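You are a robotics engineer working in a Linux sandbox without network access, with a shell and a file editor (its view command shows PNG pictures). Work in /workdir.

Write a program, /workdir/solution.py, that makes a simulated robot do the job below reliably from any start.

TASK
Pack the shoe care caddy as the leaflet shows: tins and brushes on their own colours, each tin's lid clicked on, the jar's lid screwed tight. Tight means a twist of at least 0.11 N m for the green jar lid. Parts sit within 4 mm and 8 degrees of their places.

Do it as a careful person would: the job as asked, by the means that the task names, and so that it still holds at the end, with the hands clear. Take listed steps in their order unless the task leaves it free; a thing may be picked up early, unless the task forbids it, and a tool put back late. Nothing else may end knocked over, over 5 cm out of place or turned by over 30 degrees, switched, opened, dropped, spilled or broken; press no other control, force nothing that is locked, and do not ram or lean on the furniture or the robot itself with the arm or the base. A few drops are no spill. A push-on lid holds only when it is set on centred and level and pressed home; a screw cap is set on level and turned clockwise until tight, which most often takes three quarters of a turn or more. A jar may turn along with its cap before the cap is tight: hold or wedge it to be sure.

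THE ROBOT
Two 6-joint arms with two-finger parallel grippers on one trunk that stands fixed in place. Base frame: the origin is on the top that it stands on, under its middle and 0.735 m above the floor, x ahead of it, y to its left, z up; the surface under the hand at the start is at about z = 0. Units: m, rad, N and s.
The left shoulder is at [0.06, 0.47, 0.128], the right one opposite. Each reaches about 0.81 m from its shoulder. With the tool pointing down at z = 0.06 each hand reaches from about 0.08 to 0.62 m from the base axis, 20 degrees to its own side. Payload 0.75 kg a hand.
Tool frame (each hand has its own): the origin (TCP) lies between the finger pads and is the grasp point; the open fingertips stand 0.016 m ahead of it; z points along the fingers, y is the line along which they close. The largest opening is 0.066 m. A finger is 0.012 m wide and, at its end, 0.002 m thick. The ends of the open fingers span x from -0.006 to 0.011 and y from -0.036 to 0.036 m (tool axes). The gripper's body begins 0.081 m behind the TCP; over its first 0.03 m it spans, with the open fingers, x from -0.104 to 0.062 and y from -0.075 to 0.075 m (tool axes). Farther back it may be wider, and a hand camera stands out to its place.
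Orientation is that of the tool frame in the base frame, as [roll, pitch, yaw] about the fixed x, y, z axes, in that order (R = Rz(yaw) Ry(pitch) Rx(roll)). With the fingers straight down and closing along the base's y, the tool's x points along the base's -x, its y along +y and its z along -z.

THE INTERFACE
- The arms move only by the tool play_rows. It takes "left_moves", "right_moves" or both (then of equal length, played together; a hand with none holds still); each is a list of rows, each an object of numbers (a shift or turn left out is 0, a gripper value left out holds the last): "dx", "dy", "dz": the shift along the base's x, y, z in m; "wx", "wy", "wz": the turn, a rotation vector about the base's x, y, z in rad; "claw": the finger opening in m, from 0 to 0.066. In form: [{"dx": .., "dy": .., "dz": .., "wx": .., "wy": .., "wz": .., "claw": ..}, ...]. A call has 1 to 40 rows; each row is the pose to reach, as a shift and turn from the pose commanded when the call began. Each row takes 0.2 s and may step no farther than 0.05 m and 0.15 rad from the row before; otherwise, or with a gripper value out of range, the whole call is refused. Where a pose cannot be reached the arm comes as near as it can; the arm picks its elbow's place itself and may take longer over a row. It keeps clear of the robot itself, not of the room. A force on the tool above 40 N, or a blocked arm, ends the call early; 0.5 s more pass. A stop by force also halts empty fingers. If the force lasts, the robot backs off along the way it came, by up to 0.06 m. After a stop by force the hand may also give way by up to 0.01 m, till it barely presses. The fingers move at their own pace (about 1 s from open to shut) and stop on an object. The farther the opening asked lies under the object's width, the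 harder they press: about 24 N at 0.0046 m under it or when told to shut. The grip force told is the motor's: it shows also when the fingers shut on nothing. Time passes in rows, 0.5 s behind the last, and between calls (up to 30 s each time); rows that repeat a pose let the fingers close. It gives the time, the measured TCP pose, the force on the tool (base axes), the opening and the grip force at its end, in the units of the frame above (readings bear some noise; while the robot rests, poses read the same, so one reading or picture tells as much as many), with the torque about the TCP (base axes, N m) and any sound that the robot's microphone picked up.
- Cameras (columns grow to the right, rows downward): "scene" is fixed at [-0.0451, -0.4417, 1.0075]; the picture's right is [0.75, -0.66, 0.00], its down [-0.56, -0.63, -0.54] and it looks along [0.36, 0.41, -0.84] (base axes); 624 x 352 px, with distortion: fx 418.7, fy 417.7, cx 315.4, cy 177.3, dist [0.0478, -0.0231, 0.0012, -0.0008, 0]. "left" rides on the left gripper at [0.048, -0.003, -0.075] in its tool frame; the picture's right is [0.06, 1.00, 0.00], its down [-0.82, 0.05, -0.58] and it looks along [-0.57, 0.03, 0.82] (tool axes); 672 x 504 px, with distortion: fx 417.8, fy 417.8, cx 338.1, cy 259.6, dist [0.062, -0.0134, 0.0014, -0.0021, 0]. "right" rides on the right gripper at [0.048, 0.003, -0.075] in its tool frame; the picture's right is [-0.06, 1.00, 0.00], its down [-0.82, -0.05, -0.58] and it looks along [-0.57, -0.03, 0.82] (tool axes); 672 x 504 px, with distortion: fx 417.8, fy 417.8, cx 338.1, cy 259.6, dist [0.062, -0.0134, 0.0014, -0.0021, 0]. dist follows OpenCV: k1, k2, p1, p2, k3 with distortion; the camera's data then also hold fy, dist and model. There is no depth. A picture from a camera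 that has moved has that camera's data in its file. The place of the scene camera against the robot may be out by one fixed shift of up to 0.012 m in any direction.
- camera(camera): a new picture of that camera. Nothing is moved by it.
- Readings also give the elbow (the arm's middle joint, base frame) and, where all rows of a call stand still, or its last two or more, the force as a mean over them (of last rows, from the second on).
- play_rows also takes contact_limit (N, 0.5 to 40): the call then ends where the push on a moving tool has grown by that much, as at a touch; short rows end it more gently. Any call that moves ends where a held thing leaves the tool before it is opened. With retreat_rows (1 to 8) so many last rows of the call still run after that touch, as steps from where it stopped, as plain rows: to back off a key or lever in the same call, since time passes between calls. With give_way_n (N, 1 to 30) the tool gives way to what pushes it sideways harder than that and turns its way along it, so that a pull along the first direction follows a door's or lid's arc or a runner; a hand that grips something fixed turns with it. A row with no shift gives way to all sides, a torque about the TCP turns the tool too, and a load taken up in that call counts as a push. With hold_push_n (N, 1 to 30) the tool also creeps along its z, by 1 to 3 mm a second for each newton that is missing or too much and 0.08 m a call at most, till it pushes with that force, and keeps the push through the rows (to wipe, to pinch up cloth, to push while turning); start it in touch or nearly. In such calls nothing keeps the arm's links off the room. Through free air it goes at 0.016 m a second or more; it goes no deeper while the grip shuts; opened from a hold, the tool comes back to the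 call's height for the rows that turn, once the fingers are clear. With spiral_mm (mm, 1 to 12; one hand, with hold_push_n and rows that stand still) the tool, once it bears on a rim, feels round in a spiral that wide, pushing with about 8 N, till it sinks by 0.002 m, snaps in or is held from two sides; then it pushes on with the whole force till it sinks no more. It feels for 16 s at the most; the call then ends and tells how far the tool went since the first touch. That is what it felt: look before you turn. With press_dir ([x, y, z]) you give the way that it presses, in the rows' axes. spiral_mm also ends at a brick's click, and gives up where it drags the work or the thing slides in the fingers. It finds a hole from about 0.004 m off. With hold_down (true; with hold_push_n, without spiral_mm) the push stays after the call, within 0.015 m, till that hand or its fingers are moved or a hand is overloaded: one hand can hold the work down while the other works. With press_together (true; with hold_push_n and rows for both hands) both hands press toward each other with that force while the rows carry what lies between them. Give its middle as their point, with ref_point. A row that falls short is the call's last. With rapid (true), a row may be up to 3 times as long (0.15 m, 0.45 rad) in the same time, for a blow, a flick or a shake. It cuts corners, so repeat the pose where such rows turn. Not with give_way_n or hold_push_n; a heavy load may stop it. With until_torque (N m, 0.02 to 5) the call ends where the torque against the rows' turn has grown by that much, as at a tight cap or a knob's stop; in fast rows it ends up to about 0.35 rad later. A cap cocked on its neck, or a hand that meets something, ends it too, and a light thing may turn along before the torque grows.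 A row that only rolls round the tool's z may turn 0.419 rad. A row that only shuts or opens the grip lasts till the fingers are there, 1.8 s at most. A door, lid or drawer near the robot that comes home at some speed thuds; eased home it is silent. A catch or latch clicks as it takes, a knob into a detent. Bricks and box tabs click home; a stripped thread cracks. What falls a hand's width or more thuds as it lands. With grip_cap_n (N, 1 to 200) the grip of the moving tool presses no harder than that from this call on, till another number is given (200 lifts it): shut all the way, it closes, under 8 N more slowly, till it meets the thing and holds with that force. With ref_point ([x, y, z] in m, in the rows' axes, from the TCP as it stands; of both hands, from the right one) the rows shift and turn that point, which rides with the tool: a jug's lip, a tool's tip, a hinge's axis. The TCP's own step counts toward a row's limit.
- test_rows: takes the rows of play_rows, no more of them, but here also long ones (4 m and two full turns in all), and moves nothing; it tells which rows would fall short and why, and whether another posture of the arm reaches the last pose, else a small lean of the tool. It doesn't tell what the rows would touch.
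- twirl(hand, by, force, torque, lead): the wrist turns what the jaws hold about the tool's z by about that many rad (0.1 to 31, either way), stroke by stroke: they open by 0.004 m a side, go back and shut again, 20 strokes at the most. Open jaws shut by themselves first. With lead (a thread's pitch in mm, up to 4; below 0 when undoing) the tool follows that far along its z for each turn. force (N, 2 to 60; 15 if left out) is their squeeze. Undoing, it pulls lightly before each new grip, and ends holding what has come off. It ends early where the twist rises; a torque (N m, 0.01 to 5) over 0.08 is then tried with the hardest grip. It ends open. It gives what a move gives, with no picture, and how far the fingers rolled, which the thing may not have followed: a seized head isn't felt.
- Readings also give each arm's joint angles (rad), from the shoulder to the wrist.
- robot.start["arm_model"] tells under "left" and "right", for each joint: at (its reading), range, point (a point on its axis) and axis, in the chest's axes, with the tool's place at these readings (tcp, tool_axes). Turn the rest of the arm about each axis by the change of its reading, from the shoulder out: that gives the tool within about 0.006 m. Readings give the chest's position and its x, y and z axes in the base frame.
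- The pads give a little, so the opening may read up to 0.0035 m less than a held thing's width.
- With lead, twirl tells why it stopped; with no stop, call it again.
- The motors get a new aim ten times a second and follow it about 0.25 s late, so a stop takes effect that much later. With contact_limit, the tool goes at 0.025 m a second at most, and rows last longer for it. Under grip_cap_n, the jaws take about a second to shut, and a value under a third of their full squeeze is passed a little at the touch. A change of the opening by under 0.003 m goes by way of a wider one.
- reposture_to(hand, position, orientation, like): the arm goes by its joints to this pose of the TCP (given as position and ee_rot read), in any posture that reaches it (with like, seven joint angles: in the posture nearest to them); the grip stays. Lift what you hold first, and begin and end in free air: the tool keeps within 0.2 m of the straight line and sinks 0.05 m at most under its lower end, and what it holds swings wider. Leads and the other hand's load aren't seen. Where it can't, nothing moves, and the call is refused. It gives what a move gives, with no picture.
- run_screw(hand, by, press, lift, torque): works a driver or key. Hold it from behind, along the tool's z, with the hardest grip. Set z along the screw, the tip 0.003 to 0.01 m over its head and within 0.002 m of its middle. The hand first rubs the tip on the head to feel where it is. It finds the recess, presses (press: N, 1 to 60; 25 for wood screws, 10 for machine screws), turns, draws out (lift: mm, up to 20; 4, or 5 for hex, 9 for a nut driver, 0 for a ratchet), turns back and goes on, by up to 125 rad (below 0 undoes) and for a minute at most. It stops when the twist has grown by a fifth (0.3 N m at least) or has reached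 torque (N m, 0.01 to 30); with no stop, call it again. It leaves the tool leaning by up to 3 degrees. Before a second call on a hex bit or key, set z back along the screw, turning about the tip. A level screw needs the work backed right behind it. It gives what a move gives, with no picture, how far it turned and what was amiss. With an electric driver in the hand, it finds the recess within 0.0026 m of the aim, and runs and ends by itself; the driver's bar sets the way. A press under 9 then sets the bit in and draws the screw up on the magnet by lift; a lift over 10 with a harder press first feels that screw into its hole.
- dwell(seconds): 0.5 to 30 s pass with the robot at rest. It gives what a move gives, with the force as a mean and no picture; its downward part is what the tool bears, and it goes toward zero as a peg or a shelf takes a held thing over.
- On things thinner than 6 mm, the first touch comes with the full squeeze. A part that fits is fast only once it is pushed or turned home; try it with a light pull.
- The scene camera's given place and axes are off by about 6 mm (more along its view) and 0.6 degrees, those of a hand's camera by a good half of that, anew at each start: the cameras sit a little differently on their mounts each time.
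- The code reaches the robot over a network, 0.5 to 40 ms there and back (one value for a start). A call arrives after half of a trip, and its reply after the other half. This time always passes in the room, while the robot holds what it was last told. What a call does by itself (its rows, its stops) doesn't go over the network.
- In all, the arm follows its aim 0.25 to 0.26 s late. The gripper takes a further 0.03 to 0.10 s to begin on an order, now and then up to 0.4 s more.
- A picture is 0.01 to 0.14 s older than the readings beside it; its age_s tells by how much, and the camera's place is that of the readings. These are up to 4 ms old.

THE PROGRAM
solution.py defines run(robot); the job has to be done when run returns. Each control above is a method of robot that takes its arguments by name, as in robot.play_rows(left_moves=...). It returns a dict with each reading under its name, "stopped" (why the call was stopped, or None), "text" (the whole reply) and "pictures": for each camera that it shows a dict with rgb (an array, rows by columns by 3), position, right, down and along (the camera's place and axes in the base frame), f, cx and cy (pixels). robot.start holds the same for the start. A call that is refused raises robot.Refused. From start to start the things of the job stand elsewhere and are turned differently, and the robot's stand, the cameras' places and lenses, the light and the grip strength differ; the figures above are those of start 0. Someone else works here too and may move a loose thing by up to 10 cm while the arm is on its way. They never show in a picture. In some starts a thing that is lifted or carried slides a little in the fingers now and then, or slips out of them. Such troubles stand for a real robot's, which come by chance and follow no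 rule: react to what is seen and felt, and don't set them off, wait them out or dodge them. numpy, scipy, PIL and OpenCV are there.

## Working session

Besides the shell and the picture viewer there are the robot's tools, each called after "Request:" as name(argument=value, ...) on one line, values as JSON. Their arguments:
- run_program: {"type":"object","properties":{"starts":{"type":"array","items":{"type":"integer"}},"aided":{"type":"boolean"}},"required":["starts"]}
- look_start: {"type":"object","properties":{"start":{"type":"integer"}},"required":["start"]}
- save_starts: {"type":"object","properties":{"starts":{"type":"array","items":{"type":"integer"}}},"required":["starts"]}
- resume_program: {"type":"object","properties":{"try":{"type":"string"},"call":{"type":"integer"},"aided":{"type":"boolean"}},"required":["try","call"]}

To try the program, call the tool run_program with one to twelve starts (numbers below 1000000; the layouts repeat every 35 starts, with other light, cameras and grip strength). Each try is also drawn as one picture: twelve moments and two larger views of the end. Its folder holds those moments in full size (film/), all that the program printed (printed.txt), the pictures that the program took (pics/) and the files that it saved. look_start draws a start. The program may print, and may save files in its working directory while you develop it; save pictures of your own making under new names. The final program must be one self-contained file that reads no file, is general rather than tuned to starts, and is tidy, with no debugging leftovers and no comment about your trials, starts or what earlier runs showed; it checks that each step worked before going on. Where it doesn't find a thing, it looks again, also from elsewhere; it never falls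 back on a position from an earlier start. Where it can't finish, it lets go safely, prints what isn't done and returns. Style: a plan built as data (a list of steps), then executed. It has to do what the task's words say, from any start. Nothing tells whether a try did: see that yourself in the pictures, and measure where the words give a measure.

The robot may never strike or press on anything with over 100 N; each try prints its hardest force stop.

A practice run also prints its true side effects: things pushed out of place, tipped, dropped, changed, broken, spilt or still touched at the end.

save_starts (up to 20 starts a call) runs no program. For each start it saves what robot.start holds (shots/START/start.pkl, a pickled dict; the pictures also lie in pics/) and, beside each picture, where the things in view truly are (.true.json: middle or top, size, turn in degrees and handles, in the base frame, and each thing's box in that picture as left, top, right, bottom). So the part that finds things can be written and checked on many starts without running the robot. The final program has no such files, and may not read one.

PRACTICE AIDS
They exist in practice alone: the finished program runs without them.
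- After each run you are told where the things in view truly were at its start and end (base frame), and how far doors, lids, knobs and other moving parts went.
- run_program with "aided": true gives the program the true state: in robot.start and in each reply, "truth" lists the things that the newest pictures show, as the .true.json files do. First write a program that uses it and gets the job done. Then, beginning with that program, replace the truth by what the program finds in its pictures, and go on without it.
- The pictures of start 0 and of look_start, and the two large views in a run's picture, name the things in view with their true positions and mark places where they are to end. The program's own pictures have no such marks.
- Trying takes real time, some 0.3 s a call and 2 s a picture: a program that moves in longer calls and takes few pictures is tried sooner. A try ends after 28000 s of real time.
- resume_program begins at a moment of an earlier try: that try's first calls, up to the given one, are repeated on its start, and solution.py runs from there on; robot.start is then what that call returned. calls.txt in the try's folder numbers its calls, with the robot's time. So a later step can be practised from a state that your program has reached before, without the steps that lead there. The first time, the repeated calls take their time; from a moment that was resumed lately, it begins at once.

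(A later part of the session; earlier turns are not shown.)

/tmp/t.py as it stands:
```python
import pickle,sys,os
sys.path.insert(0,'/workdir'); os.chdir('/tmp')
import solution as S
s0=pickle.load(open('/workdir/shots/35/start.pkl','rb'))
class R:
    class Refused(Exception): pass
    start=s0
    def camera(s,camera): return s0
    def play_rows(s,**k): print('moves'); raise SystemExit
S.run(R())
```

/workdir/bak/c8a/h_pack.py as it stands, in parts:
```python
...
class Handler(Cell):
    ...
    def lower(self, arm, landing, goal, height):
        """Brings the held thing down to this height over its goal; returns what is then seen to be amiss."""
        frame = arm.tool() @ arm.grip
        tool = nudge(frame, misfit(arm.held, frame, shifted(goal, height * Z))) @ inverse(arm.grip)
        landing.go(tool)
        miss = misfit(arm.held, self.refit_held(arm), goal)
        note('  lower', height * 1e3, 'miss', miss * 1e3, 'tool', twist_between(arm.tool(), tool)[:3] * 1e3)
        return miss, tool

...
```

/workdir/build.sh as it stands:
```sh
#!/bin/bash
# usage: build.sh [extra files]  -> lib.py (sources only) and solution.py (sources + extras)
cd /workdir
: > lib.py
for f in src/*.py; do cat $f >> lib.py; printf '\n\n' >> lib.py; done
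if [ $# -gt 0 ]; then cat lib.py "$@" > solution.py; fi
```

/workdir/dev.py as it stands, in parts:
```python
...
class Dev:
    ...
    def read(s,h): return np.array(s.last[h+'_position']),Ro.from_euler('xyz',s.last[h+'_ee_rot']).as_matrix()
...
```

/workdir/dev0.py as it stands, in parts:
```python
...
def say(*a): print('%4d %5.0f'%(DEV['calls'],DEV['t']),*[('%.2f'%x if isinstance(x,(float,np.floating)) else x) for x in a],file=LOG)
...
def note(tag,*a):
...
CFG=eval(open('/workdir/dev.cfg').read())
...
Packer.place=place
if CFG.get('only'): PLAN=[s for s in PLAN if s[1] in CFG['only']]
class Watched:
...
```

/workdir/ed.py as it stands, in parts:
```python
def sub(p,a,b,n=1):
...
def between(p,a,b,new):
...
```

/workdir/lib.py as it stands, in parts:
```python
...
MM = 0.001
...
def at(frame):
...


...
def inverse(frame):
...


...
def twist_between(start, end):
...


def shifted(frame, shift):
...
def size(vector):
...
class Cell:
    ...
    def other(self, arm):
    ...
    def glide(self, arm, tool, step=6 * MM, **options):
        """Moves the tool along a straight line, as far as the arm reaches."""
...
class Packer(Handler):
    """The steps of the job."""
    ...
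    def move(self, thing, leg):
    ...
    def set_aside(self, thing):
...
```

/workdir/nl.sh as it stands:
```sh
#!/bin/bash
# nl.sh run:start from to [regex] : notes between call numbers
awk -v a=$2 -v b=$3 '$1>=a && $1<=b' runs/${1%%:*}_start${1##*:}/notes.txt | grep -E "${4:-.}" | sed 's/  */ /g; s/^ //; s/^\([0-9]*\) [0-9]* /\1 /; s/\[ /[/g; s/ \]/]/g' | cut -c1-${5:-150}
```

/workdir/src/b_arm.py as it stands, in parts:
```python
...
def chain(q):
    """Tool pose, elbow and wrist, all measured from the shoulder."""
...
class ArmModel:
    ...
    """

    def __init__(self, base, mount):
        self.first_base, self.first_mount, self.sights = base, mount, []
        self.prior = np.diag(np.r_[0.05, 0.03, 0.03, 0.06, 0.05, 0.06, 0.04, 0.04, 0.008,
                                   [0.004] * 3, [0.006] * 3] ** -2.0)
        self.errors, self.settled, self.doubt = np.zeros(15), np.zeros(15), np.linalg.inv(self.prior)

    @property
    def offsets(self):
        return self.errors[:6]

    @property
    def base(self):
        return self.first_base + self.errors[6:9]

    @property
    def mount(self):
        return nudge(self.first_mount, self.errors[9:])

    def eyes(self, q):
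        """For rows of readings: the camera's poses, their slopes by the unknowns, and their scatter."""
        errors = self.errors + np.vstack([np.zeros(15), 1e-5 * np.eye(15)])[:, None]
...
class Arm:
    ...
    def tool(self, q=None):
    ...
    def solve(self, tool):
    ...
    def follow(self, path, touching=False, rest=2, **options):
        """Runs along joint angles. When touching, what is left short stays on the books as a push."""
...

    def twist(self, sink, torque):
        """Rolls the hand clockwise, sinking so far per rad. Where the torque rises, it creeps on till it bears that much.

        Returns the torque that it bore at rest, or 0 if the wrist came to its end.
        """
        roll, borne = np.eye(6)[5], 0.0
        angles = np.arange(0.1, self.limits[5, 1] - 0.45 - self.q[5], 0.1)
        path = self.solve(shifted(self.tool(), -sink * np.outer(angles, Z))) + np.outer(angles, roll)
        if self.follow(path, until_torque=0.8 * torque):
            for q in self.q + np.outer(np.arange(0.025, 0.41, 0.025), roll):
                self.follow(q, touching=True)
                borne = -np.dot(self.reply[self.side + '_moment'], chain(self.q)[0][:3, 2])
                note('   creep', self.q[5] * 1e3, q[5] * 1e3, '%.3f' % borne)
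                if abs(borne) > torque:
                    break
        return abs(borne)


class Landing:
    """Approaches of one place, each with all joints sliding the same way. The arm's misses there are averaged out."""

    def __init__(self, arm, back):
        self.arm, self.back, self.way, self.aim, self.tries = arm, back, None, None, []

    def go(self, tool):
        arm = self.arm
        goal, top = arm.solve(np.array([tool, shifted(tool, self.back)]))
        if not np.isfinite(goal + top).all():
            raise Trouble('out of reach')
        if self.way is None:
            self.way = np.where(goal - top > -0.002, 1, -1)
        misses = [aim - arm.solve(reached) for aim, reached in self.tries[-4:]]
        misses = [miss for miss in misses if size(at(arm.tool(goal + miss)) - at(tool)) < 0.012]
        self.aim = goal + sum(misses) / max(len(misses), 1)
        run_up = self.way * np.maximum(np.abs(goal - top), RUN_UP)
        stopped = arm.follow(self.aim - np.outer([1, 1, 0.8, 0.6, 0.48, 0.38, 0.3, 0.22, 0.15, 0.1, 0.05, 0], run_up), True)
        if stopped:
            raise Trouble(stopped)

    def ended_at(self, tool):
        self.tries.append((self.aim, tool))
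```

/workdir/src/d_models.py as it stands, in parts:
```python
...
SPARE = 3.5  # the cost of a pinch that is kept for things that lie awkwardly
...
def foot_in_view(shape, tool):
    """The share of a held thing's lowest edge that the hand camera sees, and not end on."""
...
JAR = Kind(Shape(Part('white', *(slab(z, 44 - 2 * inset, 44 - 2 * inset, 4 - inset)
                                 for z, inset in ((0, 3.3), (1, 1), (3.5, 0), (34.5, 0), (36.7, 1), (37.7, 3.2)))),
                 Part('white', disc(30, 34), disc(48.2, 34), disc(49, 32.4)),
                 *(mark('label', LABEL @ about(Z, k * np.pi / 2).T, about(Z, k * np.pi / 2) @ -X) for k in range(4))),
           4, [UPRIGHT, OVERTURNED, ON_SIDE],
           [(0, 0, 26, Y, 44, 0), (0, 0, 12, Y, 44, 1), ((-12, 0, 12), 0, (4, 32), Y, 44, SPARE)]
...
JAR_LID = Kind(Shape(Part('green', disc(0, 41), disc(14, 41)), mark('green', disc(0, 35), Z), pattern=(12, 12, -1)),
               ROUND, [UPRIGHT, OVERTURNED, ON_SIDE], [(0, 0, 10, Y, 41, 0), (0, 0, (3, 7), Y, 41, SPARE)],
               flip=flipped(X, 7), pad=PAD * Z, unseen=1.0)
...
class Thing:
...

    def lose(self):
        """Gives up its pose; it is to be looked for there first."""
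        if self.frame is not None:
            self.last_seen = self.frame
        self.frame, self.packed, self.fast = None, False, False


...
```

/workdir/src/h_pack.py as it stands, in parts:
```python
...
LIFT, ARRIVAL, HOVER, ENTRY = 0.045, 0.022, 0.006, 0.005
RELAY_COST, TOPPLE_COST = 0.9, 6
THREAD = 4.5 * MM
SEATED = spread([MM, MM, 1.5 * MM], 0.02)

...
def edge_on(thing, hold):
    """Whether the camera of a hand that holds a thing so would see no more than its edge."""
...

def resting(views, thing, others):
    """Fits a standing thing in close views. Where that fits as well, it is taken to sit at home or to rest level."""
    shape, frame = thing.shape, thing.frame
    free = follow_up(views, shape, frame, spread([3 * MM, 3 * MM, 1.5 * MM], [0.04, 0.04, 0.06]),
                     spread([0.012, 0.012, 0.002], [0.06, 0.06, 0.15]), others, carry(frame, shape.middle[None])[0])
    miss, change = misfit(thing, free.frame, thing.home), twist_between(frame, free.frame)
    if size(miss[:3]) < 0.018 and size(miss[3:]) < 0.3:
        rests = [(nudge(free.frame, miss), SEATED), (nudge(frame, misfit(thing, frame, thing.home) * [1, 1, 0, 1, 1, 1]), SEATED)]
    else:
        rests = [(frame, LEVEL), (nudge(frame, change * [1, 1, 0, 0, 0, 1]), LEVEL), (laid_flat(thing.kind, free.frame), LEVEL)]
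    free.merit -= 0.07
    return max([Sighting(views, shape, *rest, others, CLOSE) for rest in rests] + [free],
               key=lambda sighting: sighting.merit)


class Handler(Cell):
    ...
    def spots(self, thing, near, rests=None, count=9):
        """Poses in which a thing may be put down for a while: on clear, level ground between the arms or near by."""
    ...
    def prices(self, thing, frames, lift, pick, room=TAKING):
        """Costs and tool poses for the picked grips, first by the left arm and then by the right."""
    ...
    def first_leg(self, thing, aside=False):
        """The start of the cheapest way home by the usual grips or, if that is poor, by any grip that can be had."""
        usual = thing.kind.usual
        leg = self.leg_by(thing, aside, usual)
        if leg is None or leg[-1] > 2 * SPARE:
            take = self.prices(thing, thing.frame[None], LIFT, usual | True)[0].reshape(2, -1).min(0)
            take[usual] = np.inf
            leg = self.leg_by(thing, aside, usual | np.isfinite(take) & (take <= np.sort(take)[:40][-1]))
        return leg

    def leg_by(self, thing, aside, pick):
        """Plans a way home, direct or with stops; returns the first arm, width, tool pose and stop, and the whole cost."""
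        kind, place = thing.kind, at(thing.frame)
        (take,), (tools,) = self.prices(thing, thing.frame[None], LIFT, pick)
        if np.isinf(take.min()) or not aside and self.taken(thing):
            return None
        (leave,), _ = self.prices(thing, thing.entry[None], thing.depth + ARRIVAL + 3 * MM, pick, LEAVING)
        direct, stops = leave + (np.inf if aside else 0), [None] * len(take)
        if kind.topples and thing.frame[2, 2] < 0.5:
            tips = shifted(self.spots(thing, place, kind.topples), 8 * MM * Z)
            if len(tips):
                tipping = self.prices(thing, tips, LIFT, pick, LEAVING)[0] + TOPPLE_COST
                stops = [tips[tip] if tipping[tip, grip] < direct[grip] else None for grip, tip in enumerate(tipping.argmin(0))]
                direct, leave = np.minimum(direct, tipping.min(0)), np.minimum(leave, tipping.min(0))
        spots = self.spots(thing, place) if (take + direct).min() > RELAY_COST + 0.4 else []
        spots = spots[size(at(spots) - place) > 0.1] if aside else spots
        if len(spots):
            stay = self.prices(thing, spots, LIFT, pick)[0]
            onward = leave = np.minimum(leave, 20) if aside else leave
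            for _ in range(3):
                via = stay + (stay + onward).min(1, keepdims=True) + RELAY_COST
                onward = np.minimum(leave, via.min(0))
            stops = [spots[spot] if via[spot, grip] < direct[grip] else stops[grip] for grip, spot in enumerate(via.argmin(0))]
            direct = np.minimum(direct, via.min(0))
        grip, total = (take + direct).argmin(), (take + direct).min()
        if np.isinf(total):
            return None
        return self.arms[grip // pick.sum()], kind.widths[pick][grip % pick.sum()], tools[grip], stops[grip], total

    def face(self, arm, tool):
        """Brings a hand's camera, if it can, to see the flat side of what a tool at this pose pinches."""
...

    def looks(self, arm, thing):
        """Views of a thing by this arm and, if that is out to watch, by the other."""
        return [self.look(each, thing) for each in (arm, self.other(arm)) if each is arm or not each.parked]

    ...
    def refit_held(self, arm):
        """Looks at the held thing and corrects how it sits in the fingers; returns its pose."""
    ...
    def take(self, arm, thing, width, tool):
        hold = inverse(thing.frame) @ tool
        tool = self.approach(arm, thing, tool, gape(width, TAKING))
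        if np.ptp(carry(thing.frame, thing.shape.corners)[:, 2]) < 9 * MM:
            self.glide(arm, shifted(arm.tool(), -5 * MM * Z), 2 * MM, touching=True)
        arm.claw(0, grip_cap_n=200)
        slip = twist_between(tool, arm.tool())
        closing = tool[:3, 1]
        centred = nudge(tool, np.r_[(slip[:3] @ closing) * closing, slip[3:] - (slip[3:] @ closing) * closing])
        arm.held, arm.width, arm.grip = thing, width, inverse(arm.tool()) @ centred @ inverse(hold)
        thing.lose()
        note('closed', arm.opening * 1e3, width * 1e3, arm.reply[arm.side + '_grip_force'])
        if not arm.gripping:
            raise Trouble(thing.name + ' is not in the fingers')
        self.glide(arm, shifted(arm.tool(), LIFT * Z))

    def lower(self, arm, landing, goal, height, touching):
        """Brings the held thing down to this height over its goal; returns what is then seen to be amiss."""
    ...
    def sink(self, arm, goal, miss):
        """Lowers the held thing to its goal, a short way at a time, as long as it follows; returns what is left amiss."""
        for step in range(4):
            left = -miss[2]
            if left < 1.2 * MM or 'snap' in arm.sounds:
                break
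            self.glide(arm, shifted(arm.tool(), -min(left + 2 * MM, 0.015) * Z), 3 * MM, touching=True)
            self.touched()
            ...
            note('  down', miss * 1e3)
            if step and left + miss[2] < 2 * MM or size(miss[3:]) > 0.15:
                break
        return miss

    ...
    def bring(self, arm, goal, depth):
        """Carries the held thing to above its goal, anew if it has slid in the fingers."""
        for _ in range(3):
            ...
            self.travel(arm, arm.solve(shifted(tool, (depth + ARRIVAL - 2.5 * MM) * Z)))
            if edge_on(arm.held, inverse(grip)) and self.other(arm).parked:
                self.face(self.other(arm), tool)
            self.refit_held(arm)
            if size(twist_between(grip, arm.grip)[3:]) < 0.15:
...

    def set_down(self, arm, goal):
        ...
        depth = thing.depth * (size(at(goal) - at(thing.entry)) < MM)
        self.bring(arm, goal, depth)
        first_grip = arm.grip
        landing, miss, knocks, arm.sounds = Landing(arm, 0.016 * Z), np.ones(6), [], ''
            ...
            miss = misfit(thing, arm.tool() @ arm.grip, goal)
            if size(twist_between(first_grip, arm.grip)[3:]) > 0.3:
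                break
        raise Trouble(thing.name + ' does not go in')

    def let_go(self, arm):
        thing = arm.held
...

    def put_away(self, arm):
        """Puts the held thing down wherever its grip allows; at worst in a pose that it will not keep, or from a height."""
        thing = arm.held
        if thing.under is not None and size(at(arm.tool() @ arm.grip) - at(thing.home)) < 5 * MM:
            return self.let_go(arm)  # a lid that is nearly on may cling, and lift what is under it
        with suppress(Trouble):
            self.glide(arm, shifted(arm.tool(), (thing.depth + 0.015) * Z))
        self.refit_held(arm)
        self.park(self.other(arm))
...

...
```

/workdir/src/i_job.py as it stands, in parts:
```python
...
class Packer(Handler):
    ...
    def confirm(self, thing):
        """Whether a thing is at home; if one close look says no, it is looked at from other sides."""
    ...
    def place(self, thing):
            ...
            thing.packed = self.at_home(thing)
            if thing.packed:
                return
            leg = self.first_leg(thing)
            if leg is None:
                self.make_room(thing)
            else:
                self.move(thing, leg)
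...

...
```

```bash
cd /workdir && cp -r src bak/c13b && cat > e1.py <<'EOF'
from ed import *
# sinking
sub('h_pack.py', """            if step and left + miss[2] < 2 * MM or size(miss[3:]) > 0.15:
                break""", """            gain = left + miss[2]
            if gain < 6 * MM < left / 3 or step and gain < 2 * MM or size(miss[3:]) > 0.12:
                break""")
# the watching hand
sub('h_pack.py', """    def looks(self, arm, thing):""", """    def watch(self, arm, tool):
        \"\"\"Brings the other hand's camera to see, from the side, what this hand sets down.\"\"\"
        if self.other(arm).parked:
            self.face(self.other(arm), tool)

    def looks(self, arm, thing):""")
sub('h_pack.py', """            if edge_on(arm.held, inverse(grip)) and self.other(arm).parked:
                self.face(self.other(arm), tool)
""", """            if edge_on(arm.held, inverse(grip)) or depth > 0.02 and foot_in_view(arm.held.shape, inverse(grip)) < 0.1:
                self.watch(arm, tool)
""")
sub('h_pack.py', """            if size(twist_between(first_grip, arm.grip)[3:]) > 0.3:
                break
""", """            if size(twist_between(first_grip, arm.grip)[3:]) > 0.3:
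                break
            if len(knocks) == 5 and depth > 0.02:
                self.watch(arm, arm.tool())
""")
# a jar lid that may cling
sub('h_pack.py', """def resting(views, thing, others):""", """def clings(thing, frame):
    \"\"\"Whether a thing at this pose is a lid that may have hold of the jar; then it is neither turned nor carried off.\"\"\"
    return thing.kind is JAR_LID and size(at(frame) - at(thing.home)) < 0.022 and frame[2, 2] > 0.9


def resting(views, thing, others):""")
sub('h_pack.py', """        self.glide(arm, shifted(arm.tool(), LIFT * Z))

""", """        self.glide(arm, shifted(arm.tool(), (8 * MM if clings(thing, thing.last_seen) else LIFT) * Z))

""")
sub('h_pack.py', """        self.bring(arm, goal, depth)
        first_grip""", """        if depth and clings(thing, arm.tool() @ arm.grip):
            self.refit_held(arm)
        else:
            self.bring(arm, goal, depth)
        first_grip""")
sub('h_pack.py', """        if thing.under is not None and size(at(arm.tool() @ arm.grip) - at(thing.home)) < 5 * MM:
            return self.let_go(arm)  # a lid that is nearly on may cling, and lift what is under it
""", """        frame = arm.tool() @ arm.grip
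        if clings(thing, frame) or thing.under is not None and size(at(frame) - at(thing.home)) < 5 * MM:
            return self.let_go(arm)
""")
# the jar with its lid on
sub('h_pack.py', """        usual = thing.kind.usual
        leg = self.leg_by(thing, aside, usual)
        if leg is None or leg[-1] > 2 * SPARE:
            take = self.prices(thing, thing.frame[None], LIFT, usual | True)[0].reshape(2, -1).min(0)
            take[usual] = np.inf
""", """        covered = thing.kind is JAR and any(lid.under is thing and lid.frame is None for lid in self.things)
        barred = covered & (thing.kind.widths < JAR_LID.widths[0])  # a lid that is not known to be elsewhere may be on the neck
        usual = thing.kind.usual & ~barred
        leg = self.leg_by(thing, aside, usual)
        if leg is None or leg[-1] > 2 * SPARE:
            take = self.prices(thing, thing.frame[None], LIFT, usual | True)[0].reshape(2, -1).min(0)
            take[usual | barred] = np.inf
""")
sub('i_job.py', """            if thing.packed:
                return
            leg = self.first_leg(thing)""", """            if thing.packed:
                return
            for lid in self.things:
                if lid.under is thing and lid.rides:
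                    lid.lose()
            leg = self.first_leg(thing)""")
sub('d_models.py', """    def lose(self):""", """    @property
    def rides(self):
        \"\"\"Whether this lid sits on its tin or jar, wherever that stands.\"\"\"
        seat = self.under.frame @ inverse(self.under.place) @ self.place
        return self.frame is not None and size(at(self.frame) - at(seat)) < 0.012

    def lose(self):""")
# toppling
sub('h_pack.py', "RELAY_COST, TOPPLE_COST = 0.9, 6\n", "RELAY_COST, TOPPLE_COST = 0.9, 6\nPALM_SLACK = 8 * MM  # by this much the balls round the palm stand out beyond its corners\n")
sub('h_pack.py', "tips = shifted(self.spots(thing, place, kind.topples), 8 * MM * Z)", "tips = shifted(self.spots(thing, place, kind.topples), PALM_SLACK * Z)")
sub('h_pack.py', """    def put_away(self, arm):""", """    def topple(self, arm):
        \"\"\"Stands the held thing on its edge and lets it tip over; how it then lies has to be seen anew.\"\"\"
        thing = arm.held
        self.glide(arm, shifted(arm.tool(), -PALM_SLACK * Z), 2 * MM, touching=True)
        self.let_go(arm)
        thing.lose()

    def put_away(self, arm):""")
sub('i_job.py', """        self.let_go(arm)
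        if stop is None:
            self.confirm(thing)
""", """        if stop is not None and (thing.kind.lows @ stop[2, :3]).max() < 0.95:
            return self.topple(arm)
        self.let_go(arm)
        if stop is None:
            self.confirm(thing)
""")
# the stroke
between('b_arm.py', "    def twist(self, sink, torque):", "class Landing:", '''    def twist(self, sink, torque):
        """Rolls the hand clockwise, sinking so far per rad. Where the torque rises, it creeps on till it bears that much.

        It ends early where the fingers slide off. Returns the torque that it bore at rest, or 0 if that never rose.
        """
        roll, narrowest = np.eye(6)[5], self.opening - 2.5 * MM
        angles = np.arange(0.06, self.limits[5, 1] - 0.45 - self.q[5], 0.06)
        path = self.solve(shifted(self.tool(), -sink * np.outer(angles, Z))) + np.outer(angles, roll)
        for piece in np.array_split(path, len(path) // 5 + 1):
            stopped = self.follow(piece, until_torque=0.8 * torque)
            note('   creep piece', self.q[5], '%.3f' % self.torque, self.opening * 1e3)
            if stopped or self.torque > 0.75 * torque or self.opening < narrowest:
                break
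        else:
            return 0.0
        for q in self.q + np.outer(np.arange(0.025, 0.41, 0.025), roll):
            if self.torque < torque and self.opening > narrowest:
                self.follow(q, touching=True)
                note('   creep', self.q[5] * 1e3, q[5] * 1e3, '%.3f' % self.torque, self.opening * 1e3)
        return self.torque


''')
sub('b_arm.py', """    @property
    def parked(self):""", """    @property
    def torque(self):
        \"\"\"The torque that the tool bears about its own z.\"\"\"
        return abs(np.dot(self.reply[self.side + '_moment'], chain(self.q)[0][:3, 2]))

    @property
    def parked(self):""")
EOF
python3 e1.py && ./build.sh dev0.py && OMP_NUM_THREADS=1 python3 /tmp/t.py | tail -3; grep -n "creep" runs/034_start13[4679]/notes.txt | head -40
```

```text
moves
runs/034_start134/notes.txt:362: 541  1344    creep 1365.00 1374.00 -0.004
runs/034_start134/notes.txt:363: 542  1345    creep 1370.00 1399.00 0.328
runs/034_start134/notes.txt:369: 553  1369    creep -2737.00 -2722.00 0.065
runs/034_start134/notes.txt:370: 554  1371    creep -2714.00 -2697.00 0.048
runs/034_start134/notes.txt:371: 555  1372    creep -2697.00 -2672.00 0.273
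runs/034_start136/notes.txt:439: 627  1557    creep 1539.00 1549.00 0.002
runs/034_start136/notes.txt:440: 628  1558    creep 1560.00 1574.00 0.078
runs/034_start136/notes.txt:441: 629  1559    creep 1573.00 1599.00 0.223
runs/034_start136/notes.txt:447: 640  1584    creep -2630.00 -2621.00 -0.001
runs/034_start136/notes.txt:448: 641  1585    creep -2602.00 -2596.00 0.026
runs/034_start136/notes.txt:449: 642  1587    creep -2585.00 -2571.00 0.043
runs/034_start136/notes.txt:450: 643  1588    creep -2564.00 -2546.00 0.216
runs/034_start137/notes.txt:347: 513  1298    creep 1496.00 1512.00 0.093
runs/034_start137/notes.txt:348: 514  1299    creep 1515.00 1537.00 0.133
runs/034_start137/notes.txt:349: 515  1300    creep 1538.00 1562.00 0.231
runs/034_start137/notes.txt:355: 526  1324    creep -2707.00 -2698.00 -0.002
runs/034_start137/notes.txt:356: 527  1326    creep -2681.00 -2673.00 -0.003
runs/034_start137/notes.txt:357: 528  1327    creep -2660.00 -2648.00 0.065
runs/034_start137/notes.txt:358: 529  1328    creep -2651.00 -2623.00 0.287
runs/034_start139/notes.txt:341: 497  1232    creep 1770.00 1791.00 0.109
runs/034_start139/notes.txt:342: 498  1233    creep 1801.00 1816.00 0.078
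runs/034_start139/notes.txt:343: 499  1235    creep 1827.00 1841.00 0.089
runs/034_start139/notes.txt:344: 500  1236    creep 1850.00 1866.00 0.129
runs/034_start139/notes.txt:345: 501  1238    creep 1876.00 1891.00 0.038
runs/034_start139/notes.txt:346: 502  1239    creep 1894.00 1916.00 0.188
runs/034_start139/notes.txt:347: 503  1241    creep 1915.00 1941.00 0.228
runs/034_start139/notes.txt:353: 515  1270    creep -2672.00 -2663.00 0.004
runs/034_start139/notes.txt:354: 516  1271    creep -2653.00 -2638.00 0.072
runs/034_start139/notes.txt:355: 517  1272    creep -2621.00 -2613.00 0.013
runs/034_start139/notes.txt:356: 518  1274    creep -2613.00 -2588.00 0.204
runs/034_start139/notes.txt:357: 519  1275    creep -2590.00 -2563.00 0.311
```

```bash
cd /workdir && echo "dict(state='034:140:279', stop_at=('red tin',))" > dev.cfg && ./build.sh dev0.py
```

```text
(no output)
```

Request:
resume_program(try="runs/034_start140", call=279)

```text
start 140: the program ran to its end; ended at 902 s after 112 calls; force stops 0; side effects: none; picture: runs/035_start140/film.png
truly, at the start (base frame, m): red wax tin middle [0.45, 0.497, 0.016], turned -112.0 degrees; blue wax tin middle [0.387, 0.264, 0.019], turned -90.0 degrees; yellow wax tin middle [0.384, 0.364, 0.019], turned -170.0 degrees; shoe cream jar middle [0.264, 0.267, 0.033], turned -79.0 degrees; black travel brush middle [0.292, -0.218, 0.025], turned -88.0 degrees; beige travel brush middle [0.555, -0.248, 0.02], turned -94.0 degrees; dauber brush middle [0.513, 0.138, 0.06], turned 64.0 degrees; dauber brush middle [0.515, -0.026, 0.06], turned 129.0 degrees; pocket horn middle [0.449, -0.299, 0.072], turned -90.0 degrees; suede eraser middle [0.469, -0.442, 0.01], turned 21.0 degrees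; proofing stick middle [0.22, -0.207, 0.047], turned 61.0 degrees; red wax lid middle [0.498, 0.268, 0.013], turned -104.0 degrees; blue wax lid middle [0.318, 0.463, 0.013], turned 148.0 degrees; yellow wax lid middle [0.202, 0.345, 0.012], turned -27.0 degrees; green jar lid middle [0.509, 0.357, 0.015], turned -105.0 degrees; drying block middle [0.452, -0.243, 0.023], turned -90.0 degrees
truly, at the end (base frame, m): red wax tin middle [0.45, 0.497, 0.016], turned -112.0 degrees; blue wax tin middle [0.387, 0.264, 0.019], turned -90.0 degrees; yellow wax tin middle [0.384, 0.364, 0.019], turned -170.0 degrees; shoe cream jar middle [0.264, 0.267, 0.033], turned -79.0 degrees; black travel brush middle [0.37, 0.12, 0.039], turned -90.0 degrees; beige travel brush middle [0.369, -0.037, 0.039], turned -90.0 degrees; dauber brush middle [0.434, 0.111, 0.074], turned 69.0 degrees; dauber brush middle [0.434, 0.17, 0.074], turned -159.0 degrees; pocket horn middle [0.431, 0.05, 0.082], turned -91.0 degrees; suede eraser middle [0.433, -0.019, 0.051], turned 90.0 degrees; proofing stick middle [0.433, -0.085, 0.061], turned -21.0 degrees; red wax lid middle [0.498, 0.268, 0.013], turned -104.0 degrees; blue wax lid middle [0.318, 0.463, 0.013], turned 148.0 degrees; yellow wax lid middle [0.202, 0.345, 0.012], turned -27.0 degrees; green jar lid middle [0.509, 0.357, 0.015], turned -105.0 degrees; drying block middle [0.452, -0.243, 0.023], turned -90.0 degrees
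Setback: out of reach
Stopped: dev stop
Not done: place red tin
Not done: place blue tin
Not done: place yellow tin
Not done: place red lid
Not done: click red lid
Not done: place blue lid
Not done: click blue lid
Not done: place yellow lid
Not done: click yellow lid
Not done: place jar
Not done: place jar lid
Not done: screw jar lid
```

```bash
cd /workdir; ./nl.sh 035:140 0 500 . 170 | grep -v review
```

```text
279 found; cpu 3.30
279 block [94.3 -285. 8.1] 
279 first dauber [75.2 128.8 22.3] 
279 second dauber [75. 69.4 22.3] 
279 horn [75.9 8.6 22.6] 
279 eraser [74.9 -60.4 22.5] 
279 stick [74.3 -126.3 22.2] 
279 black brush [12.8 79.2 22.2] 
279 beige brush None 
279 jar [-94.1 225.1 8.1] 
279 jar lid [149.9 315.2 7.8] 
279 red tin [91.1 453.7 4.4] 
279 red lid [138.5 226.7 8.3] 
279 blue tin [29. 222.2 8.] 
279 blue lid [-40.1 420.8 8.3] 
279 yellow tin [24.8 322.5 8.2] 
279 yellow lid [-154.7 302.9 5.8] 
279 STEP place beige brush
288 LEG beige brush left 9.64 from [-191.7 -11.7 20.] z [-0.1 0.1 -100.] to [-248. 100. 15.7]
290 refit p93 beige brush cad 0.00 sh 0.80 od 2.58 move [2.4 0.6 1.8 -44.5 -20.9 -3.9] 
293 at grip [-0.1 0.8 0.6 -1.2 2.1 -3.3]
294 closed 34.60 34.00 33.00
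298 held p94 beige brush cad 0.99 sh 0.63 od 2.47 move [0.7 0.6 -0.4 -3.2 -5.5 -5.3] 
300 held p95 beige brush cad 0.96 sh 0.66 od 2.67 move [0.6 0.9 -0.3 -7.5 -11.3 -6.9] 
300 lower 6.00 miss [-1.3 0.9 -6.6 9.9 12.4 11.] arm [0.7 -1.8 1.]
302 held p96 beige brush cad 0.93 sh 0.67 od 2.66 move [-0.8 3.8 0.5 10.3 1.7 11.8] 
302 lower -1.50 miss [1.4 -4.1 1.6 -10.3 -0.3 -16.] arm [-1.4 4.1 0.]
306 refit p97 beige brush cad 0.95 sh 0.52 od 2.77 move [1.9 -8.5 -6.4 -9.5 -468.5 -13.6] 
310 LEG beige brush left 0.88 from [-246.4 108.1 0.2] z [0.4 -25.8 -96.6] to home
312 refit p98 beige brush cad 0.94 sh 1.00 od 2.98 move [-0.4 -0.5 -0.2 -0.1 0.7 -4.6] 
315 at grip [0.1 0.6 1.2 -2.9 3.7 3.7]
316 closed 39.10 40.00 33.00
319 held p99 beige brush cad 0.88 sh 1.00 od 2.21 move [0.1 0.7 0.2 -6.7 -1.7 -2.8] 
321 held p100 beige brush cad 0.88 sh 1.00 od 2.28 move [0. 0.2 0.1 -2.3 -0.3 -0.8] 
321 lower 15.00 miss [0.9 -2.6 -15.9 -3.7 0.1 5.6] arm [-0.9 2.4 0.8]
323 held p101 beige brush cad 0.89 sh 0.94 od 2.27 move [-0.4 -0.8 0.4 -62.7 7.6 -4.6] 
323 lower 4.00 miss [1.2 1.6 -7.2 67.4 -6.5 0.5] arm [-1.2 -1.6 0.]
325 held p102 beige brush cad 1.00 sh 0.94 od 2.25 move [-0.2 -0. 0.2 -8.8 7.4 -1.2] 
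325 down [1.1 1.6 -5.5 82. -8.7 1.]
327 held p103 beige brush cad 0.87 sh 0.96 od 2.29 move [0. -0.6 0.3 6.7 -2.3 0.8] 
327 down [0.9 2.8 -5.7 85.9 0.4 -0.3]
329 held p104 beige brush cad 0.95 sh 0.99 od 2.31 move [0. -0.1 -0. 1.4 -0.3 -0.1] 
329 lower 15.00 miss [-0.5 -0.7 -12.3 -5.3 0.5 2.9] arm [0.5 0.8 -2.6]
331 held p105 beige brush cad 0.91 sh 0.96 od 2.37 move [-0. -1. 0. -74.2 2.2 -7.8] 
331 lower 4.00 miss [-0. 1.8 -5.9 80.1 -1. 9.5] arm [0. -1.8 0.]
333 held p106 beige brush cad 0.97 sh 0.92 od 2.26 move [-0.1 0.2 0.1 3.2 3.8 0.1] 
333 down [-0.1 2.3 -5.9 83.6 1.4 8.8]
335 held p107 beige brush cad 0.95 sh 0.94 od 2.23 move [0. -0.6 0.3 8.2 -2.4 2.1] 
335 down [0.3 3.4 -8.4 85. 12.8 6.6]
337 held p108 beige brush cad 0.81 sh 0.95 od 2.27 move [0. -0.1 -0.1 1.2 -1. -0.4] 
337 lower 15.00 miss [-0.2 -0.7 -11.4 -7.8 -0.5 0.3] arm [0.2 0.9 -3.5]
339 held p109 beige brush cad 0.92 sh 0.93 od 2.36 move [0.4 -1.9 -2.4 -73.6 -7.3 -2.] 
339 lower 4.00 miss [-0.2 3.2 -6.4 84.3 12.9 7.9] arm [0.2 -3.2 0.]
341 held p110 beige brush cad 0.93 sh 0.94 od 2.34 move [-0. 0.1 -0.1 12.8 1.4 2.4] 
341 down [0.4 1.9 -6.5 76.9 18.7 6.1]
343 held p111 beige brush cad 0.91 sh 0.97 od 2.28 move [-0. 0.2 0.2 6.6 -0. 1.] 
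343 down [1. 0.8 -6.8 76.4 22.9 5.9]
345 held p112 beige brush cad 0.82 sh 0.96 od 2.39 move [0. 0. 0. 0.7 -0.8 0.4] 
345 lower 15.00 miss [-1.1 0.3 -18. 7.3 3.4 2.3] arm [1.1 -0.3 3.]
347 held p113 beige brush cad 0.93 sh 0.97 od 2.28 move [0. -2.2 0.2 -76.5 -0.6 -8.9] 
347 lower 4.00 miss [0.5 2.5 -8.8 84.6 0.8 7.] arm [-0.5 -2.5 0.]
347 TROUBLE out of reach
349 held p114 beige brush cad 0.81 sh 0.93 od 2.13 move [0.3 -0.8 -0.6 -4.4 -0.1 -0.7] 
351 held p115 beige brush cad 0.00 sh 0.99 od 2.97 move [-0.3 0.3 0.1 3.5 5.9 1.1] 
353 held p116 beige brush cad 0.00 sh 1.00 od 2.98 move [0. -0.1 -0.2 -5.1 0.7 -0.5] 
353 lower 6.00 miss [-1.8 -1. -2. -3. -0.3 -1.2] arm [1.8 1.1 -3.8]
355 held p117 beige brush cad 0.00 sh 0.99 od 2.98 move [0. -0.1 -0. -2.4 -0.4 0.] 
355 lower -1.50 miss [1.7 -0.2 -1.8 2.3 0.5 6.9] arm [-1.7 0.2 0.]
357 held p118 beige brush cad 0.00 sh 0.99 od 2.98 move [-0. -0.1 -0. -3. 0. 0.1] 
357 down [1.4 0.5 -1.8 8.2 1.8 7.1]
359 held p119 beige brush cad 0.00 sh 0.99 od 2.98 move [-0. 0. 0. 0.7 0.2 0.1] 
359 down [0.9 0.8 -1.2 9.3 3.7 6.7]
362 refit p120 beige brush cad 0.00 sh 1.00 od 2.99 move [-0.3 -0.6 -1.2 9.5 3.9 -4.6] 
371 STEP place beige brush
371 LEG beige brush right 0.69 from [-226.2 -81.4 0.] z [-0. 0. -100.] to home
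373 refit p127 beige brush cad 0.00 sh 0.98 od 2.99 move [0.4 1. -0. -0.4 -0.1 10.5] 
375 at grip [-0.5 -1.8 0.3 -4.9 2. -3.9]
376 closed 39.10 40.00 32.80
379 held p128 beige brush cad 0.82 sh 1.00 od 2.45 move [-0.3 -1.6 1.7 3.8 1. -0.3] 
381 held p129 beige brush cad 0.94 sh 1.00 od 2.10 move [-0. -0.1 0.2 1.7 0.9 0.3] 
381 lower 15.00 miss [1.7 -1. -13.5 -2.2 -4.3 3.2] arm [-1.7 1.1 -1.7]
383 held p130 beige brush cad 0.93 sh 1.00 od 2.39 move [0. -0.1 0. 0.6 -1.2 -0.] 
383 lower 4.00 miss [0.7 1.3 -4.3 1.6 4.7 -3.2] arm [-0.7 -1.3 0.]
385 held p131 beige brush cad 0.93 sh 1.00 od 2.23 move [-0. 0.1 0. 2.2 0.4 0.1] 
385 down [0.9 1.5 -1. -3. 5.8 -0.5]
388 refit p132 beige brush cad 0.92 sh 1.00 od 2.71 move [0.1 1. -1.3 -2.3 59.1 0.2] 
388 STEP place red tin
389 END cpu 27.06
```

```bash
cd /workdir && python3 - <<'EOF'
s=open('dev0.py').read()
s=s.replace("if CFG.get('only'):","""_screw=Packer.screw
def screw(self,lid):
    _screw(self,lid)
    if CFG.get('jarout') and not DEV.get('jarout'):
        DEV['jarout']=1; lid.packed=lid.fast=False; say('RESEAT'); self.move(lid,self.first_leg(lid)); say('RESEATED',lid.packed)
        jar=lid.under; lid.lose(); self.set_aside(jar); jar.lose()
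Packer.screw=screw
if CFG.get('only'):""")
open('dev0.py','w').write(s)
EOF
echo "dict(state='034:145:771', jarout=1)" > dev.cfg && ./build.sh dev0.py
```

```text
(no output)
```

Request:
resume_program(try="runs/034_start145", call=771)

```text
start 145: the program crashed; ended at 3486 s after 532 calls; force stops 0; side effects: none; picture: runs/036_start145/film.png
truly, at the start (base frame, m): red wax tin middle [0.558, 0.442, 0.011], turned 24.0 degrees; blue wax tin middle [0.202, -0.004, 0.018], turned -56.0 degrees; yellow wax tin middle [0.605, 0.288, 0.011], turned -65.0 degrees; shoe cream jar middle [0.362, 0.341, 0.033], turned 43.0 degrees; black travel brush middle [0.233, -0.245, 0.025], turned 12.0 degrees; beige travel brush middle [0.358, -0.33, 0.025], turned -69.0 degrees; dauber brush middle [0.156, -0.324, 0.014], turned 82.0 degrees; dauber brush middle [0.424, -0.421, 0.06], turned -6.0 degrees; pocket horn middle [0.449, -0.349, 0.072], turned -90.0 degrees; suede eraser middle [0.238, -0.47, 0.029], turned 163.0 degrees; proofing stick middle [0.514, -0.361, 0.047], turned 120.0 degrees; red wax lid middle [0.214, 0.382, 0.013], turned 33.0 degrees; blue wax lid middle [0.206, 0.265, 0.013], turned 38.0 degrees; yellow wax lid middle [0.327, 0.481, 0.005], turned -99.0 degrees; green jar lid middle [0.446, 0.332, 0.015], turned -109.0 degrees; shoe care caddy middle [0.358, -0.008, 0.031], turned -90.0 degrees
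truly, at the end (base frame, m): shoe cream jar middle [0.164, -0.088, 0.025], turned -90.0 degrees; black travel brush middle [0.37, 0.07, 0.039], turned -90.0 degrees; beige travel brush middle [0.368, -0.087, 0.039], turned -90.0 degrees; dauber brush middle [0.434, 0.063, 0.074], turned 37.0 degrees; dauber brush middle [0.433, 0.12, 0.074], turned 139.0 degrees; pocket horn middle [0.431, 0.0, 0.082], turned -90.0 degrees; suede eraser middle [0.433, -0.068, 0.051], turned 89.0 degrees; proofing stick middle [0.433, -0.134, 0.061], turned 160.0 degrees; red wax lid middle [0.298, 0.108, 0.041], turned -59.0 degrees; blue wax lid middle [0.3, 0.033, 0.042], turned -172.0 degrees; yellow wax lid middle [0.299, -0.042, 0.042], turned -3.0 degrees; green jar lid middle [0.164, -0.088, 0.045], turned -133.0 degrees; shoe care caddy middle [0.358, -0.008, 0.031], turned -90.0 degrees; blue work board middle [0.367, -0.008, 0.004], turned -90.0 degrees; drying block middle [0.451, -0.293, 0.023], turned -91.0 degrees; caddy leaflet middle [0.642, -0.008, 0.133], turned -90.0 degrees
The jar lid has taken 0.22 and 0.24 N m.
Setback: jar is not to be found
Setback: jar is not to be found
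Setback: jar is not to be found
Traceback (most recent call last):
  File "solution.py", line 2405, in run
    try: _run(W)
         ~~~~^^^
  File "solution.py", line 2296, in run
    packer.execute(PLAN)
    ~~~~~~~~~~~~~~^^^^^^
  File "solution.py", line 2273, in execute
    worked = step is not None and self.attempt(getattr(self, step[0]), self.named(step[1]))
                                  ~~~~~~~~~~~~^^^^^^^^^^^^^^^^^^^^^^^^^^^^^^^^^^^^^^^^^^^^^
  File "solution.py", line 2239, in attempt
    action(*arguments)
    ~~~~~~^^^^^^^^^^^^
  File "solution.py", line 2377, in place
    _place(self,thing)
    ~~~~~~^^^^^^^^^^^^
  File "solution.py", line 2138, in place
    self.find(thing)
    ~~~~~~~~~^^^^^^^
  File "solution.py", line 2067, in find
    self.locate([thing])
    ~~~~~~~~~~~^^^^^^^^^
  File "solution.py", line 1646, in locate
    views += tour()
             ~~~~^^
  File "solution.py", line 1642, in <lambda>
    lambda: self.tour(SWEEP), lambda: self.tour(SURVEY)]
            ~~~~~~~~~^^^^^^^
  File "solution.py", line 1588, in tour
    return self.inspect([(arm, np.array([x, y * side, 30]) * MM, distance, heading * side, tilt)
           ~~~~~~~~~~~~^^^^^^^^^^^^^^^^^^^^^^^^^^^^^^^^^^^^^^^^^^^^^^^^^^^^^^^^^^^^^^^^^^^^^^^^^
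  File "solution.py", line 1584, in inspect
    views.append(self.look(arm))
                 ~~~~~~~~~^^^^^
  File "solution.py", line 1557, in look
    view = self.snap(arm)
  File "solution.py", line 1520, in snap
    picture = arm.ask('camera', camera=arm.side)['pictures'][arm.side]
              ~~~~~~~^^^^^^^^^^^^^^^^^^^^^^^^^^^
  File "solution.py", line 252, in ask
    reply = getattr(self.robot, control)(**arguments)
  File "solution.py", line 2391, in call
    if DEV['calls']>DEV.get('most',1300): raise SystemError('too many calls')
                                          ^^^^^^^^^^^^^^^^^^^^^^^^^^^^^^^^^^^
SystemError: too many calls
```

```bash
cd /workdir; ./nl.sh 036:145 771 1400 . 140 | grep -v "review\|creep piece" | sed -n 18,100p; ./nl.sh 036:145 771 1400 "creep piece" 60 | awk '{printf "%s/%s/%s ", $4,$5,$6}'; ls runs/036_start145/pics | wc -l
```

```text
771 STEP place jar lid
771 LEG jar lid right 0.26 from [-59.6 -120.3 64.3] z [-0.2 13. -99.1] to home
773 refit p225 jar lid cad 0.89 sh 0.76 od 2.49 move [-0.3 -0.3 0.1 -104.2 -6.1 -14.7] 
775 at grip [-1. 1.4 0.1 2.5 -3.9 0.1]
776 closed 39.40 41.00 33.00
778 held p226 jar lid cad 0.92 sh 0.73 od 2.46 move [0. -1.5 -0.8 -42.4 -22.9 -12.9] 
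780 held p227 jar lid cad 0.97 sh 0.72 od 2.48 move [-0. -1.1 -0.9 -12.7 10.1 2.8] 
780 lower 12.50 miss [2.5 0.7 -9.1 17.1 -11.6 0.] arm [-2.5 0.4 -2.5]
782 held p228 jar lid cad 0.95 sh 0.83 od 2.37 move [0.1 0.5 0.2 -40.6 0.5 0.2] 
782 lower 1.50 miss [0.4 -0.6 -1.2 42.4 -1.3 0.] arm [-0.4 0.6 0.]
785 refit p229 jar lid cad 0.97 sh 0.75 od 2.33 move [0.2 0.5 -4.7 94.4 -6.6 -4.2] 
785 STEP screw jar lid
788 refit p230 jar lid cad 0.94 sh 0.81 od 2.24 move [0.3 -0.4 -0.8 14.5 -15.9 -2.6] 
790 at grip [-0. 0.5 0.2 1.3 -3.5 -1.]
792 STOPPED stopped in row 4 (right hand): the torque grew by the amount asked; the commanded pose is now the measured one
793 creep -2662.00 -2644.00 0.045 40.20
794 creep -2630.00 -2619.00 0.030 40.20
795 creep -2611.00 -2594.00 0.093 40.20
796 creep -2590.00 -2569.00 0.204 40.20
797 creep -2560.00 -2544.00 0.202 40.20
798 creep -2538.00 -2519.00 0.221 40.60
798 twisted None -2.54 0.221 40.60 [-58.9 -115.4 81.]
801 refit p231 jar lid cad 0.96 sh 0.73 od 2.02 move [-0.6 -0.1 -1.1 -9.8 2.5 -1.4] 
803 refit p232 jar lid cad 0.94 sh 0.81 od 2.17 move [0. -0.2 -1.1 2.7 -21.9 -0.4] 
805 at grip [-1. -0.2 -0.3 -0.4 0.8 -0.4]
807 STOPPED stopped in row 3 (right hand): the torque grew by the amount asked; the commanded pose is now the measured one
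808 creep -2669.00 -2656.00 0.061 39.40
809 creep -2651.00 -2631.00 0.241 39.40
809 twisted None -2.65 0.241 39.40 [-60.3 -116.2 78.]
812 refit p233 jar lid cad 0.95 sh 0.77 od 2.21 move [0.1 0. -1.5 7. 8.1 -0.9] 
812 RESEAT
812 LEG jar lid right 0.26 from [-59.7 -115.6 58.5] z [1.4 1. -100.] to home
815 refit p234 jar lid cad 0.89 sh 0.84 od 2.68 move [0.6 0.2 0.5 -10.1 8.5 -1.5] 
819 at grip [-0.7 0.3 -0.1 1.9 -0.7 -0.2]
820 closed 39.40 41.00 32.70
822 held p235 jar lid cad 0.95 sh 0.87 od 2.45 move [-0. 0.5 0.6 -1.4 -10.4 -4.] 
824 held p236 jar lid cad 0.88 sh 0.87 od 2.50 move [-0. 0. 0. 1.1 1.3 -2.2] 
824 lower 12.50 miss [-1.1 1. -11.2 0.5 -2. 0.] arm [1.2 -1. -1.3]
826 held p237 jar lid cad 0.95 sh 0.84 od 2.50 move [0. -0.1 -0.1 -2.8 0.4 -1.9] 
826 lower 1.50 miss [-0.2 -0.5 -2.8 4.4 -1.9 0.] arm [0.2 0.5 0.]
828 held p238 jar lid cad 0.91 sh 0.82 od 2.48 move [0. -0. -0.2 -28.5 6.3 -0.6] 
828 down [-0.6 -0.2 1.6 29.6 -13.5 0.]
831 refit p239 jar lid cad 0.89 sh 0.61 od 2.44 move [-0.5 0.2 -0.6 14.9 -15.6 -0.2] 
831 RESEATED True
831 LEG jar right 1.50 from [-59.3 -116.8 21.2] z [26.3 -1.4 -96.5] to [-195. -80. 0.]
833 refit p240 jar cad 0.82 sh 0.62 od 0.71 move [-0.7 1.8 0.8 15.7 -1.4 -19.3] 
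835 at grip [-1.2 0.6 0.9 1.5 1.5 -1.2]
836 closed 43.30 44.00 32.80
839 held p241 jar cad 0.97 sh 0.72 od 0.15 move [0.1 0.6 1.4 -2.7 -0.5 -0.2] 
841 held p242 jar cad 1.00 sh 0.70 od 0.35 move [0. 0. -0. -0.4 -0.4 -0.9] 
841 lower 6.00 miss [-0. -0.7 -5.9 -4. 1.8 2.2] arm [-0. 0.7 -0.]
843 held p243 jar cad 0.58 sh 0.70 od 0.51 move [0. -0. -0. -0.8 -0.1 -0.1] 
843 lower -1.50 miss [-0.9 1.6 1.2 2. -4.3 3.4] arm [0.9 -1.6 0.]
846 refit p244 jar cad 0.99 sh 0.69 od 0.46 move [0.1 2.2 0.1 1.3 -1.1 3.8] 
846 STEP place jar
975 TROUBLE jar is not to be found
985 STEP place jar
1110 TROUBLE jar is not to be found
1120 STEP place jar
1249 TROUBLE jar is not to be found
1259 STEP place jar
1301 Traceback (most recent call last):
1301 END cpu 250.52
-2.67/0.021/40.20 -2.68/0.013/39.40 462
```

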